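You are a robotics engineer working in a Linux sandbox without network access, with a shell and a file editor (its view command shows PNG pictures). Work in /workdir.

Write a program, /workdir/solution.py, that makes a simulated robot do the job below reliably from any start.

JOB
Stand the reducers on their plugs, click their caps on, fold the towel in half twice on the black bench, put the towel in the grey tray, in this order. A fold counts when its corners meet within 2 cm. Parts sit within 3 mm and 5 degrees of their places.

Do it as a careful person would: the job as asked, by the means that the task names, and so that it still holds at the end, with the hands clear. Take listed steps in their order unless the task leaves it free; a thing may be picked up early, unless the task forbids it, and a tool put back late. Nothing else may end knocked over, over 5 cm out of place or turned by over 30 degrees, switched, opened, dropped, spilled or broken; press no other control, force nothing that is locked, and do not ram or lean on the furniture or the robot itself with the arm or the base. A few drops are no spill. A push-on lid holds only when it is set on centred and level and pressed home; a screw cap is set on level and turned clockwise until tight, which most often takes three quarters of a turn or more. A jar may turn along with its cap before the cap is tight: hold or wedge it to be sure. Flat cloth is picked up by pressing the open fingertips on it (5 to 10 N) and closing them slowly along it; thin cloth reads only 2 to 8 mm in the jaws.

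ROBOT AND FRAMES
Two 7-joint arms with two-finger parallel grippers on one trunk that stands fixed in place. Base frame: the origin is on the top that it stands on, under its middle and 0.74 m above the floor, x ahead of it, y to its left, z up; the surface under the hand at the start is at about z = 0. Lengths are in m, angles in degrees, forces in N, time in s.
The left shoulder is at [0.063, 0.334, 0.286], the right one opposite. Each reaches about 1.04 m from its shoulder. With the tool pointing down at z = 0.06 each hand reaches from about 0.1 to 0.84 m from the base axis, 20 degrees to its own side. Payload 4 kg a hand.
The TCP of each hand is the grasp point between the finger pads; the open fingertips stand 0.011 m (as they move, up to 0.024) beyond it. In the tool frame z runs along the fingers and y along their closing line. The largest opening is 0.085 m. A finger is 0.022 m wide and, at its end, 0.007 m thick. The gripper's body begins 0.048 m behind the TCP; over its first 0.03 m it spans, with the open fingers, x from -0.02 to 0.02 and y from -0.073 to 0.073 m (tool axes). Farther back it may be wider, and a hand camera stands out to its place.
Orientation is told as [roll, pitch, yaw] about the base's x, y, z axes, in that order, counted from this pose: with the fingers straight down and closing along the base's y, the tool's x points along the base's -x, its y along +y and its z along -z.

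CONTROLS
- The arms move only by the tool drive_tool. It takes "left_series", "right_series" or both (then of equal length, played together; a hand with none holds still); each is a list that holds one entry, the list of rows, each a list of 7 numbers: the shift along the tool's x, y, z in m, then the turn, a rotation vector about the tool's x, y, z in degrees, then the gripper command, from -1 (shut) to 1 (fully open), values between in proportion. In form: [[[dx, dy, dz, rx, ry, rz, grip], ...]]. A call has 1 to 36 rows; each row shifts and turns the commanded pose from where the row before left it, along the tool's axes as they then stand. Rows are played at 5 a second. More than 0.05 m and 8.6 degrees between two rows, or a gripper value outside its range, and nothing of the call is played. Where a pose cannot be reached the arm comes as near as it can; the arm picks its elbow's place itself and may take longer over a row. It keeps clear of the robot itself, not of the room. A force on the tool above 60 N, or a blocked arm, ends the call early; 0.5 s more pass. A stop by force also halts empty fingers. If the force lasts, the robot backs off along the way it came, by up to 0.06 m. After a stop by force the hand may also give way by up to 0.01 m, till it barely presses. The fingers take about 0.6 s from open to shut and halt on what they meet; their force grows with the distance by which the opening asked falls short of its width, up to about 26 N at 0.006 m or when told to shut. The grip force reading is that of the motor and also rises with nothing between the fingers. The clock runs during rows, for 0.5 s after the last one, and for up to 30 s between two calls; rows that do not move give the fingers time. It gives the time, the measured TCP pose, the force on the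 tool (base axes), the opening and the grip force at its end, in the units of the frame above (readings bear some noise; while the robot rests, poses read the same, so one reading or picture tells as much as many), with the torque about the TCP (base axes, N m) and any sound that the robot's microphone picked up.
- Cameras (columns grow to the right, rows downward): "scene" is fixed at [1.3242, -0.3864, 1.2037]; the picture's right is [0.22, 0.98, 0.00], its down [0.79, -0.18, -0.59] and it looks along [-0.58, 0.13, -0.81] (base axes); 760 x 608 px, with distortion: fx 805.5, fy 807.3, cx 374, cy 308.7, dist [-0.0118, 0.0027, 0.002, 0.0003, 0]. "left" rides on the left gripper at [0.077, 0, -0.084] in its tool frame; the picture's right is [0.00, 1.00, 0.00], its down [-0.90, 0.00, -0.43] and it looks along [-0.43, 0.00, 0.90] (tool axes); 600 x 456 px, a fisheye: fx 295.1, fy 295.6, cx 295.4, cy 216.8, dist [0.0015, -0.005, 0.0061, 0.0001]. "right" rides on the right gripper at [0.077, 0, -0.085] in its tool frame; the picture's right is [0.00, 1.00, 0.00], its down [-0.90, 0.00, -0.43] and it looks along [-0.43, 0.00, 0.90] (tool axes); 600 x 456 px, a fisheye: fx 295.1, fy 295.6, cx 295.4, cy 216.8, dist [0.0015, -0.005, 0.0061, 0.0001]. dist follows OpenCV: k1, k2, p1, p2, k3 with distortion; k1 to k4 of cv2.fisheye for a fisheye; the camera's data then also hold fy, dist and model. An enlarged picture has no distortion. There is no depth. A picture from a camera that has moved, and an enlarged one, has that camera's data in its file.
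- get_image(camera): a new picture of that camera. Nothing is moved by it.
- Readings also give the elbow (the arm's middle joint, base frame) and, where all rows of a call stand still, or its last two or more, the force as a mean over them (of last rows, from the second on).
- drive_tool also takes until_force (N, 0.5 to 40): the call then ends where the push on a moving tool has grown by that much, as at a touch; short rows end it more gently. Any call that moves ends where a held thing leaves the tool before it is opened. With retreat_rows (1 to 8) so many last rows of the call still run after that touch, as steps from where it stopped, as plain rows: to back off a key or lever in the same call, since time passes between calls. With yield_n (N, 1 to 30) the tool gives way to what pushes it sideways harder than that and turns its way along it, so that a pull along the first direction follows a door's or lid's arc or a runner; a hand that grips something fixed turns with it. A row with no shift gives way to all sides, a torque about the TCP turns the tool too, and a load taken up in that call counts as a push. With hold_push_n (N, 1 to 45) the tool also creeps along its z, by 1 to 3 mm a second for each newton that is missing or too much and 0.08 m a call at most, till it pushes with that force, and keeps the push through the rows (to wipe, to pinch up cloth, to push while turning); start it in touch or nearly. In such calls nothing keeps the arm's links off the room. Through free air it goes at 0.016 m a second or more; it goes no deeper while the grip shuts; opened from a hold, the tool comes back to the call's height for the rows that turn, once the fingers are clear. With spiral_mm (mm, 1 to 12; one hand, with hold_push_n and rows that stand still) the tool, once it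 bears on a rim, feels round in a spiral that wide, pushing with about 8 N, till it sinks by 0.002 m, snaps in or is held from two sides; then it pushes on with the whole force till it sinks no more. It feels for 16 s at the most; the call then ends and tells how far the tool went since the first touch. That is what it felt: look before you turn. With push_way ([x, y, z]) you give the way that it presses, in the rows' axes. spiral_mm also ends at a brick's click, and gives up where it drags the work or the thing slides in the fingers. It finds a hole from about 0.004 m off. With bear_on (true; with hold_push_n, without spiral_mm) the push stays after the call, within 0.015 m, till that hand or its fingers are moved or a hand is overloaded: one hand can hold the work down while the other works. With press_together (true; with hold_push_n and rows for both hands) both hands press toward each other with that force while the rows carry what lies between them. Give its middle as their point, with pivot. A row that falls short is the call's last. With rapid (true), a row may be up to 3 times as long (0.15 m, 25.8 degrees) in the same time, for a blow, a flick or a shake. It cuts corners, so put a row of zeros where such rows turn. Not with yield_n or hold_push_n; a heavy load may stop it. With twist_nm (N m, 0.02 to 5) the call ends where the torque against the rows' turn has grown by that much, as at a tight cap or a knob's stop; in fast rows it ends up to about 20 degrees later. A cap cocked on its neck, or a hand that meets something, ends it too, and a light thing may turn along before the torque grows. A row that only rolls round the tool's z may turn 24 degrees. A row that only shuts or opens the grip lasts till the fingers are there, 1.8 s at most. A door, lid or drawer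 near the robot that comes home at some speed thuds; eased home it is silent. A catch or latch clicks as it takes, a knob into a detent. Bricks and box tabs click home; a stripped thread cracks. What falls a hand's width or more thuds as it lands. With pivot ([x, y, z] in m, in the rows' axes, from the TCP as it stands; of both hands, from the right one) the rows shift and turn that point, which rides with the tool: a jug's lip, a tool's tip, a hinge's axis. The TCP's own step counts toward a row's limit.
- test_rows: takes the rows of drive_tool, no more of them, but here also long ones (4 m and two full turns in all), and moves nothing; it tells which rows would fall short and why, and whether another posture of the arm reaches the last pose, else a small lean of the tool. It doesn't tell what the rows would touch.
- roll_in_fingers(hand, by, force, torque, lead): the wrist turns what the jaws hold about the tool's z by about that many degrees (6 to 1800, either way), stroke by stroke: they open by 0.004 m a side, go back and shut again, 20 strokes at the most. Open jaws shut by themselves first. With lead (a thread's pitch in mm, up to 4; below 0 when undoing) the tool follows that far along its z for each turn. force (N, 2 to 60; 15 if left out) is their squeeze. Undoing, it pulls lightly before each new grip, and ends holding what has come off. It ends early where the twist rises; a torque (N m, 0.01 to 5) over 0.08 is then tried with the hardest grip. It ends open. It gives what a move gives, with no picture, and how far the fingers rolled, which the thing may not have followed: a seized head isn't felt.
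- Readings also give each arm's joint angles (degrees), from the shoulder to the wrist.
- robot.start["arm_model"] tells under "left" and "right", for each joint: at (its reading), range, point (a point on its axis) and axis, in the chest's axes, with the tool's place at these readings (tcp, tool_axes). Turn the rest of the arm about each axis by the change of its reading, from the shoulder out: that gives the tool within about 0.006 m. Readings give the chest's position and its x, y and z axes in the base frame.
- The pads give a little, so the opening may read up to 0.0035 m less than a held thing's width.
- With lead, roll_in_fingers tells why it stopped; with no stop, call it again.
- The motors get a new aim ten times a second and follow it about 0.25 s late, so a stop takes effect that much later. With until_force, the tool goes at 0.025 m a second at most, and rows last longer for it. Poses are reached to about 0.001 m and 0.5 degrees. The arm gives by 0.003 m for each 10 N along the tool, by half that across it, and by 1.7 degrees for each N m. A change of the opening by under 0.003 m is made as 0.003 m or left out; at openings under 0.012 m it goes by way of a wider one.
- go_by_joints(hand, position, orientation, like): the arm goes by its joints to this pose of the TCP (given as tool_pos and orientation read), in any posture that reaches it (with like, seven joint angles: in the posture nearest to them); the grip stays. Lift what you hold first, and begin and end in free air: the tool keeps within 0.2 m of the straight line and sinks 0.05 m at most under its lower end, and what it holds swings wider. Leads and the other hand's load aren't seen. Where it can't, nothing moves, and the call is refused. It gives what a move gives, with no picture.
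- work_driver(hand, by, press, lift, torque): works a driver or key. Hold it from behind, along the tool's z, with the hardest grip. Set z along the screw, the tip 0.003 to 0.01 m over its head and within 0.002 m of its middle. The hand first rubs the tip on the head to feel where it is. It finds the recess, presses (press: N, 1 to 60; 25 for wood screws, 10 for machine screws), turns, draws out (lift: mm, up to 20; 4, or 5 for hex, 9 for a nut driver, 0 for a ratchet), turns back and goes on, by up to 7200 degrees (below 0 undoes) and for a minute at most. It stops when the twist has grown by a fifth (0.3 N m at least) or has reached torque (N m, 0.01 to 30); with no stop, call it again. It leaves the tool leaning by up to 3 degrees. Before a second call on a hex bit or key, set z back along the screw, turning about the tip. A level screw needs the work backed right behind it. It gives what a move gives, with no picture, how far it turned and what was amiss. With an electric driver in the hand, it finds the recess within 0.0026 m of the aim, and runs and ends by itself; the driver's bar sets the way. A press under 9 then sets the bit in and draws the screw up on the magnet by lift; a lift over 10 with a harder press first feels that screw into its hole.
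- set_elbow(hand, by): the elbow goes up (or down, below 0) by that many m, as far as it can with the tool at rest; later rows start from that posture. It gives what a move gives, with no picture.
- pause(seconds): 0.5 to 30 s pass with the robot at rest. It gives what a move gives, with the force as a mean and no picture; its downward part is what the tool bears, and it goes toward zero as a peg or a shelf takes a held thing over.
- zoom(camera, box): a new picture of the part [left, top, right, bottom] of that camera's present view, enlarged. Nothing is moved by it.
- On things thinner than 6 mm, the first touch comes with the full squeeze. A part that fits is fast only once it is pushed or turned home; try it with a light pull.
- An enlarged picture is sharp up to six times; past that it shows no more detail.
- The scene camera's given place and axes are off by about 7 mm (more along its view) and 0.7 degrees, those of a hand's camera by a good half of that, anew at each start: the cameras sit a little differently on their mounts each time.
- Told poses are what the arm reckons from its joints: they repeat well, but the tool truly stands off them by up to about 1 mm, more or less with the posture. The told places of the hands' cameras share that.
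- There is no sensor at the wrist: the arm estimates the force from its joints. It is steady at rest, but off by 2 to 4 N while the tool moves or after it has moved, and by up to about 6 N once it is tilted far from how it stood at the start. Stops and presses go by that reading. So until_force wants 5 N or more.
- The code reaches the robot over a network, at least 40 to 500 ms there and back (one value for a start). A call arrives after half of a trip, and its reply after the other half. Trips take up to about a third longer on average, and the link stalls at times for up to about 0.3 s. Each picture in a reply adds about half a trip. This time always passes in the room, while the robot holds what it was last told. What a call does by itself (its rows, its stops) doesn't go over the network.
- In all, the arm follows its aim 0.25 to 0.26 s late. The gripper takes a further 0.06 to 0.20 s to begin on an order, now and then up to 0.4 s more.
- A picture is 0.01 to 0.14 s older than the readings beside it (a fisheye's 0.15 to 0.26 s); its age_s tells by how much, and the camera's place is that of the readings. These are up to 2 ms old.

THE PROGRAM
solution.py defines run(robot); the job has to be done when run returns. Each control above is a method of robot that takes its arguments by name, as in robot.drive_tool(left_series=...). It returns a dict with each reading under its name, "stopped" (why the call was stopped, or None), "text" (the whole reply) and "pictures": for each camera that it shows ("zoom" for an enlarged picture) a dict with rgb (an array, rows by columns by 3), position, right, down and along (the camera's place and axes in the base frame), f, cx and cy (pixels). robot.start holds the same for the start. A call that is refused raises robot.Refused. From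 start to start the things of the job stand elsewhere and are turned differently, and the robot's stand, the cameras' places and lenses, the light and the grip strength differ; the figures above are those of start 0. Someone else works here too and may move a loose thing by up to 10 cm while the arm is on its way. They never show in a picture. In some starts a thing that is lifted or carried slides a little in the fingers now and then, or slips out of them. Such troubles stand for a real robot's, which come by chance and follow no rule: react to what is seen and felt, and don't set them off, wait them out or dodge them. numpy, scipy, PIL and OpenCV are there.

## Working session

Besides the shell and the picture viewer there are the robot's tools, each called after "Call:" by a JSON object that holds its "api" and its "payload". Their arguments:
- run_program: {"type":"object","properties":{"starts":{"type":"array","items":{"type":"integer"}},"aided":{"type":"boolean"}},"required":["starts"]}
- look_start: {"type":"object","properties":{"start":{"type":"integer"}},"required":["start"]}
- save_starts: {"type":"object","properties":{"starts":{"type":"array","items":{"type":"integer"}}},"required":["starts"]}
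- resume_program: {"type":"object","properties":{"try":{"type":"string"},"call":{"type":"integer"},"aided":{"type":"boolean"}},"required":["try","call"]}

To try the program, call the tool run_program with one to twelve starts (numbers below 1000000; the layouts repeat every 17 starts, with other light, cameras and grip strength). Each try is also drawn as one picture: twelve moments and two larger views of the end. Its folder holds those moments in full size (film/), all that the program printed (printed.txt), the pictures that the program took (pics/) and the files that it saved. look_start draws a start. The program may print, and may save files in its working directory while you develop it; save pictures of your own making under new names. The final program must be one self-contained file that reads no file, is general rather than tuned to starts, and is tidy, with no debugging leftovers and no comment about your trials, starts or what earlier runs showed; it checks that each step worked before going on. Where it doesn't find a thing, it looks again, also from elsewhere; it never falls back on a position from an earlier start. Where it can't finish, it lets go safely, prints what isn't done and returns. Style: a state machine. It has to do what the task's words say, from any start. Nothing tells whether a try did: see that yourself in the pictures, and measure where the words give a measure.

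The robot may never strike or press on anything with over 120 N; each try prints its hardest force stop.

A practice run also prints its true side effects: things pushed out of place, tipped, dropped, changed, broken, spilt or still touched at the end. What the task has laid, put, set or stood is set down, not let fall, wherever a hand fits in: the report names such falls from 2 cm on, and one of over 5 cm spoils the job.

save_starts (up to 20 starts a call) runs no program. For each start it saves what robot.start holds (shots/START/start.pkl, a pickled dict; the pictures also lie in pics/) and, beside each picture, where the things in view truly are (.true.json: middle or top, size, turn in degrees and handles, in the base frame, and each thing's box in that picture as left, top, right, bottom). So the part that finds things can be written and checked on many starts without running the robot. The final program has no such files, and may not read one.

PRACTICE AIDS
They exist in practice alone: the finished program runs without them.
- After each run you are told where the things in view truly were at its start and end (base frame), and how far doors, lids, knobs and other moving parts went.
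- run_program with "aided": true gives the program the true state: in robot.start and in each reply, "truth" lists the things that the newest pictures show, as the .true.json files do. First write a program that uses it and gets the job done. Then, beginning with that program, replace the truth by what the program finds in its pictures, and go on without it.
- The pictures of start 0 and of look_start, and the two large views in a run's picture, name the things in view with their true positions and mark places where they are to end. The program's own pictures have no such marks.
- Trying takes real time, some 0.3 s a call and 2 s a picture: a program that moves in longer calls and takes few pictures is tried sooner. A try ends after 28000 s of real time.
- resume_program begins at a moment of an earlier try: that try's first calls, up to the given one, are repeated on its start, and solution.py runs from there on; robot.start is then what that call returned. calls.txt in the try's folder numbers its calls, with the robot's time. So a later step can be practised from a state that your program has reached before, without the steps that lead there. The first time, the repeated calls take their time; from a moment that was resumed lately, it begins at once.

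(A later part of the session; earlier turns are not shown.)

```bash
cd /workdir; sed -n 320,410p dev/src/30_body.py; sed -n 70,145p dev/src/40_fit.py; sed -n 205,416p dev/src/40_fit.py; cat dev/src/25_cloth.py
```

```text
        return [pose for before, pose in zip([start] + best[1], best[1]) if norm(pose - before) > 0.002] or [goal]

    def travel(self, hand, goal, height, opening=None, speed=0.24):
        """Take the hand to the goal, crossing at this height at least."""
        body = self.body
        opening = body.opening[hand] if opening is None else opening
        for attempt in range(4):
            if body.is_empty(hand) and (attempt == 2 or body.is_twisted(hand)):
                self.unwind(hand)
            path = self.way(hand, goal, height + 0.04 * attempt, max(opening, body.width(hand)))
            stopped = body.move({hand: path}, speed=speed, openings={hand: opening}, rest=2)
            if body.is_at(hand, goal):
                return
            if stopped and "left the tool" in stopped:
                raise Trouble("the load has left the fingers")
            dbg('  short', hand, body.pose(hand) - goal, stopped, dbg_why(body))
            for each in HANDS:
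                body.elbow_up(each)
            for stuck in (fellow(hand), hand) if attempt else ():
                if stuck == hand or body.width(stuck) > 0.02:
                    self.ease(stuck)
        raise Trouble(f"the {hand} hand doesn't get to its place")

    def unwind(self, hand):
        """Lift an empty hand over everything, and give its arm a plain posture again."""
        body = self.body
        body.move({hand: raised(body.pose(hand), 0.24)} if body.place(hand)[2] < 0.24 else {hand: body.pose(hand)})
        facing = bearing(body.place(hand)[:2] - body.shoulder[hand][:2])
        turns = facing + np.array([0.0, -25.0, 25.0])
        poses = np.c_[body.shoulder[hand][:2] + 0.48 * heading(turns), np.full(3, 0.34), turns + 180.0, np.zeros((3, 2))]
        for pose in [*poses[self.gaps(hand, poses, OPEN)[0] > 0.03], self.park_pose(hand)]:
            if body.untwist(hand, pose):
                return

    def ease(self, hand):
        """Take a hand out of a tight spot, by short steps toward more room."""
        body = self.body
        for _ in range(5):
            steps = shifted(np.tile(body.pose(hand), (18, 1)), 0.04 * grid([-1, 0, 1], [-1, 0, 1], [0, 0.6]).reshape(-1, 3))
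            slack = np.minimum(*self.gaps(hand, steps, body.width(hand)))
            stay = 8
            better = [k for k in np.argsort(-slack)[:8] if slack[k] > slack[stay] + 0.002]
            step = next((k for k in better if body.reaches({hand: steps[k:k + 1]})), None) if slack[stay] < 0.04 else None
            dbg('  ease', hand, slack[stay], step)
            if step is None:
                return
            body.move({hand: steps[step]}, speed=0.1)

    def look_pose(self, hand, target, height, turn=0.0):
        """An easy pose, about this much turned from the wrist's middle, whose camera looks at the target."""
        yaws = self.body.middle_yaw(hand, target) + turn + np.arange(-45.0, 46.0, 15.0)
        options = grid(yaws, np.arange(-30.0, 41.0, 10.0), [0.0, 0.04, 0.08]).reshape(-1, 3)
        poses = np.c_[np.tile(at_height(target, height), (len(options), 1)), options[:, :2], np.zeros(len(options))]
        poses[:, :2] -= heading(options[:, 0] + 180) * (0.1 * height - 0.03) + unit(target[:2] - self.body.shoulder[hand][:2]) * options[:, 2:]
        strain = self.strain(hand, poses, OPEN, rise=0.0) + np.abs(options[:, 1]) / 10 + 20 * options[:, 2] + np.abs(options[:, 0] - yaws[3]) / 20
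        return poses[strain.argmin()]

    def look(self, hand, target, height, turn=0.0):
        self.travel(hand, self.look_pose(hand, target, height, turn), height, OPEN)
        return self.body.view(hand)

    def look_over(self, hand, places):
        """A picture from the lowest easy pose at which the open fingers hide none of these places."""
        middle = (places.min(0) + places.max(0)) / 2
        options = grid(np.arange(-105.0, 106.0, 15.0), [0.0, -10.0, 10.0, 20.0, 30.0], np.arange(0.18, 0.52, 0.03), np.arange(-0.3, 0.2, 0.02))
        turn, lean, height, ahead = options.reshape(-1, 4).T
        yaw = self.body.middle_yaw(hand, middle) + turn
        poses = np.c_[middle - ahead[:, None] * heading(yaw), height, yaw, lean, 0 * lean]
        local = (at_height(places, 0.0) - poses[:, None, :3]) @ tool_axes(poses) - CAMERA_PLACE
        back = bearing(local[..., [2, 0]] * [1, -1])
        side = np.degrees(np.arcsin(np.abs(unit(local)[..., 1])))
        unseen = np.maximum(np.max([-14 - back, back - 32, side - 48], (0, 2)), 0.0)
        costs = 30 * height + np.abs(lean) / 8 + 1.5 * unseen + np.abs(back.mean(1) - 9) / 10
        best = np.inf, None
        for some in np.array_split(np.argsort(costs)[:2400], 24):
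            if costs[some[0]] < best[0]:
                total = costs[some] + self.strain(hand, poses[some], OPEN, rise=0.0)
                best = min(best, (total.min(), some[total.argmin()]))
        self.travel(hand, poses[best[1]], 0.18, OPEN)
        return self.body.view(hand)

    def park_pose(self, hand):
        """A pose out of the way, to the hand's own side."""
        place = self.body.shoulder[hand][:2] + 0.42 * heading(5.0 if hand == "left" else -30.0)
        return np.r_[place, 0.34, self.body.middle_yaw(hand, place), 0.0, 0.0]

    def park(self, hand):
        if norm(self.body.place(hand) - self.park_pose(hand)[:3]) > 0.01:
            self.travel(hand, self.park_pose(hand), 0.2, OPEN)
            dbg('  parked', hand, self.body.reading[hand + '_joint angles'])
            self.body.elbow_up(hand)
        """Whether what looks like this loose part is one that has been fitted on the plate."""
        pixel = view.project(at_height(part.place, part.kind.height))
        top = view.on_level(pixel, self.level_of(part.kind) + part.kind.height)
        return any(state and norm(seat_place(self.room.plate, seat) - top) < 0.018 for seat, state in enumerate(self.seats))

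    def forget(self, place):
        self.loose = [part for part in self.loose if norm(part.place - place) > 0.012]
        self.update_room()

    def level_of(self, kind):
        """The height at which the foot of such a part comes to rest on its seat."""
        return PLATE_TOP + (REDUCERS[kind.size].height - 0.009 if kind.colour else 0.0)

    def is_seated(self, view, kind, seat):
        goal = seat_place(self.room.plate, seat)
        place, match = measure_upright(view, kind, goal, self.level_of(kind), doubt=0.003)
        dbg('  seated?', kind.name, seat, (place - goal) * 1e3, match)
        return match > 0.5 and norm(place - goal) < 0.003

    def read_seats(self, view):
        """Correct the seats' states where the picture plainly tells otherwise."""
        for seat, (size, _) in enumerate(SEATS):
            if self.is_seated(view, CAPS[size], seat):
                self.seats[seat] = max(self.seats[seat], COVERED)
            elif self.is_seated(view, REDUCERS[size], seat):
                self.seats[seat] = STOOD
            elif self.is_seated(view, PLUGS[size], seat):
                self.seats[seat] = BARE
        self.loose = [part for part in self.loose if not part.level]
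        self.loose += [part for part in find_parts(view, Plan.around(self.room.plate, 0.14, 0.0015), PLATE_TOP)
                       if self.level_at(part.place) and self.off_seats(part.place, 0.025) and not self.behind_plate(view, part)]
        self.update_room()

    def level_at(self, place):
        return PLATE_TOP * np.all(np.abs(in_frame(self.room.plate, place)) < PLATE_HALF)

    def off_seats(self, place, by):
        return all(norm(seat_place(self.room.plate, seat) - place) > by for seat in range(len(SEATS)))

    def calibrate(self):
        """Measure the plate from several sides, which also tells how the hand's camera is mounted."""
        room, views, plates = self.room, [], []
        for height, turn in ((0.26, 0), (0.13, -85), (0.11, 0), (0.13, 85)):
            view = room.look(self.hand, room.plate[:2], height, turn)
            plate = find_plate(view)
            if plate is not None:
                room.plate = measure_plate(view, plate)[0]
                views.append(view)
                plates.append(room.plate)
        if len(views) < 3:
            raise Trouble("the plate isn't seen from enough sides")
        self.body.mounts[self.hand], room.plate, fit = calibrate_on_plate(views, plates)
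        dbg('calibration', len(views), fit, self.body.mounts[self.hand] * 1e3)
        if fit < 0.6:
            raise Trouble("the views of the plate don't agree")
        return views

    def spot_fallen(self, view, kind, middle):
        """Look closely at the gleams round this place that nothing known accounts for, until one is a reducer on its side."""
        room = self.room
        places = [place for place in gleams(view, Plan.around(middle, 0.25, 0.002))
                  if all(norm(part.place - place) > 0.035 for part in self.loose) and self.off_seats(place, 0.028)
                  and (room.clearance(place) > 0.01 or self.level_at(place))]
        guesses = [measure_lying([view], kind, place, self.level_at(place)) for place in places[:6]]
        dbg('  gleams', [(g.place, g.score) for g in guesses])
        for guess in sorted(guesses, key=lambda part: 0.3 * norm(part.place - middle[:2]) - part.score)[:3]:
            if guess.score > 0.22 and self.fallen is None:
                views = [room.look(self.hand, guess.place, 0.1, turn) for turn in (-70, 0, 70)]
                self.note(views[1], guess.place, 0.12)
                part = measure_lying(views, kind, guess.place, guess.level)
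                dbg('  lying?', part.place, part.toward, part.score)
                if part.score > 0.3 and all(norm(other.place - part.place) > 0.03 for other in self.loose):
                    self.fallen = part

    def search(self, kind):
        """Look along the bench until a part of this kind is seen, standing or on its side."""
                break
        else:
            self.forget(part.place)
            raise Trouble(f"there is no way to take a {kind.name}")
        over = take[2] + kind.height - kind.grip_height + 0.012
        self.room.travel(hand, raised(take, max(take[2] + 0.06, 0.09)), CARRY_HEIGHT + 0.025, kind.grip_width + FINGER_PLAY)
        place = part.place
        for close in (False, True):
            if close:
                body.settle(hand, raised(take, over))
            view = body.view(hand)
            found, match = measure_upright(view, kind, place, part.level, doubt=0.006)
            dbg('look', kind.name, found, (found - place) * 1e3, match, take, strain)
            if match < 0.55 or norm(found - place) > 0.012:
                self.forget(part.place)
                self.note(self.room.look(hand, place, 0.17), place)
                raise Trouble(f"the {kind.name} is no longer where it was")
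            if not close:
                self.note(view, place, 0.15)
            take, place = shifted(take, found - place), found
        body.settle(hand, raised(take, over))
        if body.lower(hand, take[2], 12.0, speed=0.025) and body.place(hand)[2] > take[2] + 0.003:
            body.lift(hand, 0.06)
            raise Trouble(f"the fingers met something beside the {kind.name}")
        body.settle(hand, take)
        body.grip({hand: kind.grip_width - 0.012}, rows=3, rest=2)
        self.forget(place)
        self.held = kind, (at_height(place, part.level) - body.place(hand)) @ body.axes(hand)
        if not self.holding():
            self.let_go()
            raise Trouble(f"the fingers missed the {kind.name}")
        return fit

    def holding(self):
        return self.held is not None and abs(self.body.width(self.hand) - self.held[0].grip_width + 0.001) < 0.005

    def foot(self):
        return self.body.place(self.hand) + self.body.axes(self.hand) @ self.held[1]

    def let_go(self, rise=0.045):
        kind, self.held = self.held[0], None
        self.body.grip({self.hand: kind.grip_width + FINGER_PLAY - 0.008}, rows=2)
        self.body.lift(self.hand, rise)

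    # ------------------------------------------------------------ fitting it

    def with_foot_at(self, pose, place):
        pose = pose.copy()
        pose[:3] = place - tool_axes(pose) @ self.held[1]
        return pose

    def carry(self, pose, place, height):
        """Take the held part over this place, with its foot at this height, and no higher on the way than it has to be."""
        body, room, hand = self.body, self.room, self.hand
        count = 2 + int(norm(place - self.foot()[:2]) / 0.035)
        feet = np.linspace(self.foot()[:2], place, count)
        tops = np.where(norm(feet[:, None] - room.posts[:, :2]) < room.posts[:, 2] + 0.055, room.posts[:, 3], 0.0).max(1)
        tops = np.maximum(tops, np.where(room.clearance(feet) < 0.045, TRAY_RIM, 0.005))
        heights = np.max(tops + 0.016 - norm(feet[:, None] - feet), 1)
        goal = self.with_foot_at(pose, at_height(place, height))
        path = [self.with_foot_at(*step) for step in zip(np.linspace(body.pose(hand), pose, count), at_height(feet, heights))]
        gap, slack = room.gaps(hand, np.array(path), body.width(hand))
        dbg('  carry', heights * 1e3, gap.min(), slack.min())
        if gap.min() > 0.006 and slack.min() > 0.0:
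            body.move({hand: path + [goal]}, speed=0.2, rest=2)
            if not self.holding():
                raise Trouble(f"the {self.held[0].name} has slipped out")
        if not body.is_at(hand, goal):
            room.travel(hand, goal, self.with_foot_at(pose, at_height(place, CARRY_HEIGHT))[2], speed=0.2)

    def aim(self, pose, place, height):
        """See how the part sits in the fingers, and bring it upright and exactly over the place."""
        body, hand, kind = self.body, self.hand, self.held[0]
        foot, swing, match = measure_held(body.view(hand), kind, self.foot())
        dbg('held', (foot - self.foot()) * 1e3, swing, match, body.width(hand) * 1e3)
        if not self.holding():
            raise Trouble(f"the {kind.name} has slipped out")
        pose = pose.copy()
        if match > (0.42 if kind.colour else 0.5):
            self.held = kind, (foot - body.place(hand)) @ body.axes(hand)
            if abs(swing) > 3.0:
                pose[4] = body.pose(hand)[4] - swing
        body.settle(hand, self.with_foot_at(pose, at_height(place, height)))

    def set_down(self, level):
        """Lower the held part until it bears; returns how far above this level it has stopped."""
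        body, hand = self.body, self.hand
        body.lower(hand, body.place(hand)[2] - self.foot()[2] + level + 0.003, 12.0, speed=0.02)
        body.push_down(hand, 7.0, 3)
        dbg('down', (self.foot()[2] - level) * 1e3, body.force(hand))
        return self.foot()[2] - level

    def fit(self, seat, pose):
        """Set the held part on its seat, let it go and see that it is there."""
        body, hand, kind = self.body, self.hand, self.held[0]
        place, level = seat_place(self.room.plate, seat), self.level_of(kind)
        body.sounds = ""
        self.snapped.discard(seat)
        self.carry(pose, place, level + 0.03)
        for _ in range(2):
            self.aim(pose, place, level + 0.016)
            if self.set_down(level) > 0.005:
                body.push_down(hand, 9.0, 4, spiral_mm=4.0)
                dbg('spiral', (self.foot()[2] - level) * 1e3, body.reading['stopped'])
            if self.holding() and self.foot()[2] - level < 0.005:
                break
            body.lift(hand, 0.022)
        else:
            raise Trouble(f"the {kind.name} doesn't go on its seat")
        self.let_go()
        if not self.is_seated(body.view(hand), kind, seat) and not self.is_seated(self.room.look(hand, place, 0.14), kind, seat):
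            raise Trouble(f"the {kind.name} isn't on its seat")
        self.seats[seat] = COVERED if kind.colour else STOOD
        if "snap" in body.sounds:
            self.snapped.add(seat)
        self.update_room()

    def click(self, seat):
        """Press the middle of a cap with the shut fingertips until it snaps."""
        body, hand, kind = self.body, self.hand, CAPS[SEATS[seat][0]]
        top = at_height(seat_place(self.room.plate, seat), self.level_of(kind) + kind.height)
        poses = np.c_[np.zeros((57, 3)), grid(body.middle_yaw(hand, top) + np.arange(-135.0, 136.0, 15.0), [0.0, 8.0, -8.0], [0.0]).reshape(-1, 3)]
        poses[:, :3] = top + 0.008 * UP - tool_axes(poses)[..., 2] * tip_reach(0.0)
        strain = self.room.strain(hand, poses, 0.0, self.posts(seat=seat)) + np.abs(poses[:, 4]) + np.abs(poses[:, 3] - body.pose(hand)[3]) / 30
        pose = poses[strain.argmin()]
        self.room.travel(hand, pose, pose[2] + 0.012, 0.0, speed=0.12)
        body.sounds = ""
        for force in (32.0, 42.0):
            body.push_down(hand, 8.0, 3)
            z = body.place(hand)[2]
            body.push_down(hand, force, 5)
            dbg('press', force, (z - pose[2] + 0.008) * 1e3, (body.place(hand) - pose[:3] + 0.008 * UP) * 1e3, body.force(hand), body.sounds)
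            body.move({hand: shifted(pose, [0, 0, 0.012])}, speed=0.1)
            if "snap" in body.sounds or seat in self.snapped:
                self.seats[seat] = CLICKED
                return
        raise Trouble(f"the {kind.name} doesn't click")

    # ------------------------------------------------------------ setting things right

    def free_pose(self, poses):
        """The strain, and which of these poses and which free place near by suit best to set the held part down."""
        room, kind, here = self.room, self.held[0], poses[0, :2]
        places = on_bench(room.plate, grid(np.arange(-0.4, 0.3, 0.025), np.arange(-0.05, 0.2, 0.025)).reshape(-1, 2))
        places = places[np.all(norm(places[:, None] - room.posts[:, :2]) - room.posts[:, 2] > 0.055, 1) & (room.clearance(places) > 0.05)]
        best = np.inf, 0, None
        places = places[np.argsort(norm(places - here))]
        for place in [*places[:14], *places[14:100:7]]:
            low = np.array([self.with_foot_at(pose, at_height(place, 0.0)) for pose in poses])
            strain = room.strain(self.hand, low, kind.grip_width + FINGER_PLAY) + 10 * norm(place - here) + np.abs(poses[:, 3] - poses[0, 3]) / 90
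            best = min(best, (strain.min(), strain.argmin(), place), key=lambda option: option[0])
        return best

    def put_aside(self):
        """Set the held part on a free place of the bench."""
        kind, pose = self.held[0], self.body.pose(self.hand)
        place = self.free_pose(pose[None])[2]
        self.carry(pose, place, 0.02)
        self.set_down(0.0)
        self.let_go()
        self.loose.append(Part(kind, place))
        self.update_room()

    def fallen_grips(self, part, leans):
        """Poses at which the fingers hold a fallen reducer's narrow flange, leaning over it by so much, with their senses."""
        kind, (foot, axes) = part.kind, lying_frame(part)
        flange = foot + axes[:, 2] * (kind.height - 0.002)
        middle = self.body.middle_yaw(self.hand, flange)
        for sense, lean in itertools.product((1, -1), leans):
            take = advanced([*flange, middle + wrap(part.toward + 90 - 90 * sense - middle), sense * lean, 0.0], 0.008)
            take[2] = max(take[2], part.level + 0.004 + 0.011 * np.sin(np.radians(abs(lean))))
            yield advanced(take, -tip_reach(kind.grip_width)), sense

    def plan_righting(self, part):
        """The strain, the grip, the pose and the place at which to set a fallen reducer down, and its foot in the hand.

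        Where the arm can't lean over it far enough to turn it up, it is only turned round toward the arm.
        """
        kind, (foot, axes), best = part.kind, lying_frame(part), (np.inf,)
        yawed = np.outer([0, -30, 30, -60, 60, -90, 90, -130, 130, -180, 180], [0, 0, 0, 1, 0, 0])
        options = [(take, take - [0, 0, 0, 0, sense * (np.degrees(np.arccos(axes[2, 2])) - tilt), 0] + yawed, foot, tilt / 6 + abs(abs(take[4]) - 46) / 8)
                   for take, sense in self.fallen_grips(part, (54, 46, 38, 30, 20)) for tilt in (12, 24)]
        for take, sense in self.fallen_grips(part, (0, -12, -24, -36)):
            turn = wrap(self.body.middle_yaw(self.hand, take) - part.toward)
            ends = np.concatenate([take + [0, 0, 0, turn + whole, 0, 0] + yawed[:7] for whole in (0, -360, 360)])
            options.append((take, ends, at_height(part.place, part.level), 40 + abs(take[4]) / 4))
        for take, ends, base, cost in options:
            cost += self.room.strain(self.hand, take, kind.grip_width + FINGER_PLAY) + (ends[0, 4] / 35) ** 2
            if cost < best[0]:
                self.held = kind, (base - take[:3]) @ tool_axes(take)
                strain, index, place = self.free_pose(ends)
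                best = min(best, (cost + strain, take, ends[index], place, self.held), key=lambda plan: plan[0])
        return best

    def stand_up(self):
        """Take the fallen reducer by its narrow flange, turn it up and let it settle on its foot."""
        body, room, hand, part = self.body, self.room, self.hand, self.fallen
        kind, width, self.fallen = part.kind, part.kind.grip_width + FINGER_PLAY, None
        cost, take, stand, place, self.held = self.plan_righting(part)
        dbg('  stand up', cost, take, stand, place)
        if cost > 100:
            raise Trouble(f"there is no way to take the fallen {kind.name}")
        room.travel(hand, shifted(take, [0, 0, 0.06]), 0.12, width)
        body.lower(hand, take[2], 12.0, speed=0.025)
        body.grip({hand: kind.grip_width - 0.012}, rows=3, rest=2)
        dbg('  gripped', body.width(hand) * 1e3, body.pose(hand) - take)
        if self.holding():
            room.travel(hand, self.with_foot_at(stand, at_height(place, 0.03)), 0.13, speed=0.12)
            self.set_down(0.0)
        self.held = None
        body.grip({hand: width}, rows=3, rest=3)
        body.lift(hand, 0.06)
# ---------------------------------------------------------------- the towel's outline

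@dataclass
class Tip:
    """A point at which the towel's outline turns; its flaw is small where it looks like a flat corner."""
    place: np.ndarray
    inward: np.ndarray
    flaw: float


def fit_line(points):
    """A point and the direction of the line through these points."""
    line = cv2.fitLine(np.float32(points) * 1000, cv2.DIST_HUBER, 1.0, 0.01, 0.01).ravel().astype(float)
    return line[2:] / 1000, line[:2] * np.sign(line[:2] @ (points[-1] - points[0]))


def crossing(first, second):
    (a, along_a), (b, along_b) = first, second
    slant = along_a @ across(along_b)
    return a + along_a * ((b - a) @ across(along_b)) / (slant if abs(slant) > 0.05 else 0.05)


def long_side_first(corners):
    sides = norm(np.roll(corners, -1, 0) - corners)
    return np.roll(corners, -int(sides[1::2].sum() > sides[::2].sum()), 0)


class Outline:
    """The towel as a picture shows it from above: points round it, counterclockwise and one STEP apart."""
    STEP = 0.002

    def __init__(self, view, points, hidden):
        self.view, self.points, self.hidden = view, points, hidden
        self.area = cv2.contourArea(np.float32(points))
        self.middle = (points.min(0) + points.max(0)) / 2

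    @classmethod
    def find(cls, view, level=0.003):
        green = view.colours["green"]
        excess = cv2.GaussianBlur((green * (view.bright + 15)).astype(np.float32), (0, 0), 0.5)
        share = excess / np.maximum(cv2.dilate(excess, np.ones((5, 5), np.uint8)), 4.0)
        plan = Plan((-0.15, -0.95), (1.0, 0.45), 0.001)
        green, share, clear = plan.lay(view, level, green, share, view.clear)
        cloth = cv2.morphologyEx(np.uint8((green > 0.045) & (share > 0.45) & (clear > 0.99)), cv2.MORPH_CLOSE, np.ones((5, 5), np.uint8))
        labels, count = ndimage.label(cloth)
        sure = np.bincount(labels[green > 0.12], minlength=count + 2)[1:]
        if sure.max() * plan.step ** 2 < 0.002:
            return None
        border = max(cv2.findContours(np.uint8(labels == 1 + sure.argmax()), cv2.RETR_EXTERNAL, cv2.CHAIN_APPROX_NONE)[0], key=len)
        border = ndimage.gaussian_filter1d(plan.place(border[:, 0, ::-1]), 1.5, axis=0, mode="wrap")
        if cv2.contourArea(np.float32(border), oriented=True) < 0:
            border = border[::-1]
        length = np.r_[0, np.cumsum(norm(np.diff(border, axis=0)))]
        points = np.stack([np.interp(np.arange(0, length[-1], cls.STEP), length, axis) for axis in border.T], -1)
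        return cls(view, points, plan.read(cv2.erode(clear, np.ones((9, 9), np.uint8)), points) < 0.99)

    def stretch(self, index, near, far):
        """The points from near to far along the outline from this one; backward where these are negative."""
        steps = np.arange(round(abs(near) / self.STEP), round(abs(far) / self.STEP) + 1)
        return self.points[(index + int(np.sign(far)) * steps) % len(self.points)]

    def covers(self, places):
        """How far inside the outline these places lie."""
        border = np.float32(self.points * 1000)
        return np.array([cv2.pointPolygonTest(border, (1000 * x, 1000 * y), True) for x, y in np.reshape(places, (-1, 2))]) / 1000

    def tips(self):
        """The outline's tips, the most corner-like first."""
        span = int(0.024 / self.STEP)
        ahead, behind = (unit(np.roll(self.points, shift, 0) - self.points) for shift in (-span, span))
        angle = (bearing(behind) - bearing(ahead)) % 360
        tips = []
        for index in np.flatnonzero((angle < 140) & (angle <= ndimage.minimum_filter1d(angle, 2 * span, mode="wrap")) & ~self.hidden):
            sides = [self.stretch(index, 0.008, far) for far in (0.05, -0.05)]
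            lines = [fit_line(side) for side in sides]
            bent = max(np.abs((side - point) @ across(along)).max() for side, (point, along) in zip(sides, lines))
            square = abs((bearing(lines[1][1]) - bearing(lines[0][1])) % 360 - 90)
            blunt = norm(crossing(*lines) - self.points[index])
            flaw = square / 15 + bent / 0.004 + max(blunt - 0.003, 0) / 0.006
            tips.append(Tip(self.points[index], unit(ahead[index] + behind[index]), float(flaw)))
        return sorted(tips, key=lambda tip: tip.flaw)

    def quadrangle(self):
        """The corners of the quadrangle that the outline follows, with a long side first, and how far its sides stray from it."""
        corners = cv2.boxPoints(cv2.minAreaRect(np.float32(self.points * 1000))).astype(float) / 1000
        for _ in range(2):
            ends = np.sort(norm(self.points - corners[:, None]).argmin(1))
            lengths = (np.roll(ends, -1) - ends) % len(self.points) * self.STEP
            sides = [self.stretch(end, min(0.026, length / 3), max(length - 0.026, 2 * length / 3, self.STEP)) for end, length in zip(ends, lengths)]
            lines = [fit_line(side) for side in sides]
            corners = np.array([crossing(lines[k - 1], lines[k]) for k in range(4)])
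        stray = max(np.abs((side - point) @ across(along)).max() for side, (point, along) in zip(sides, lines))
        return long_side_first(corners), stray
```

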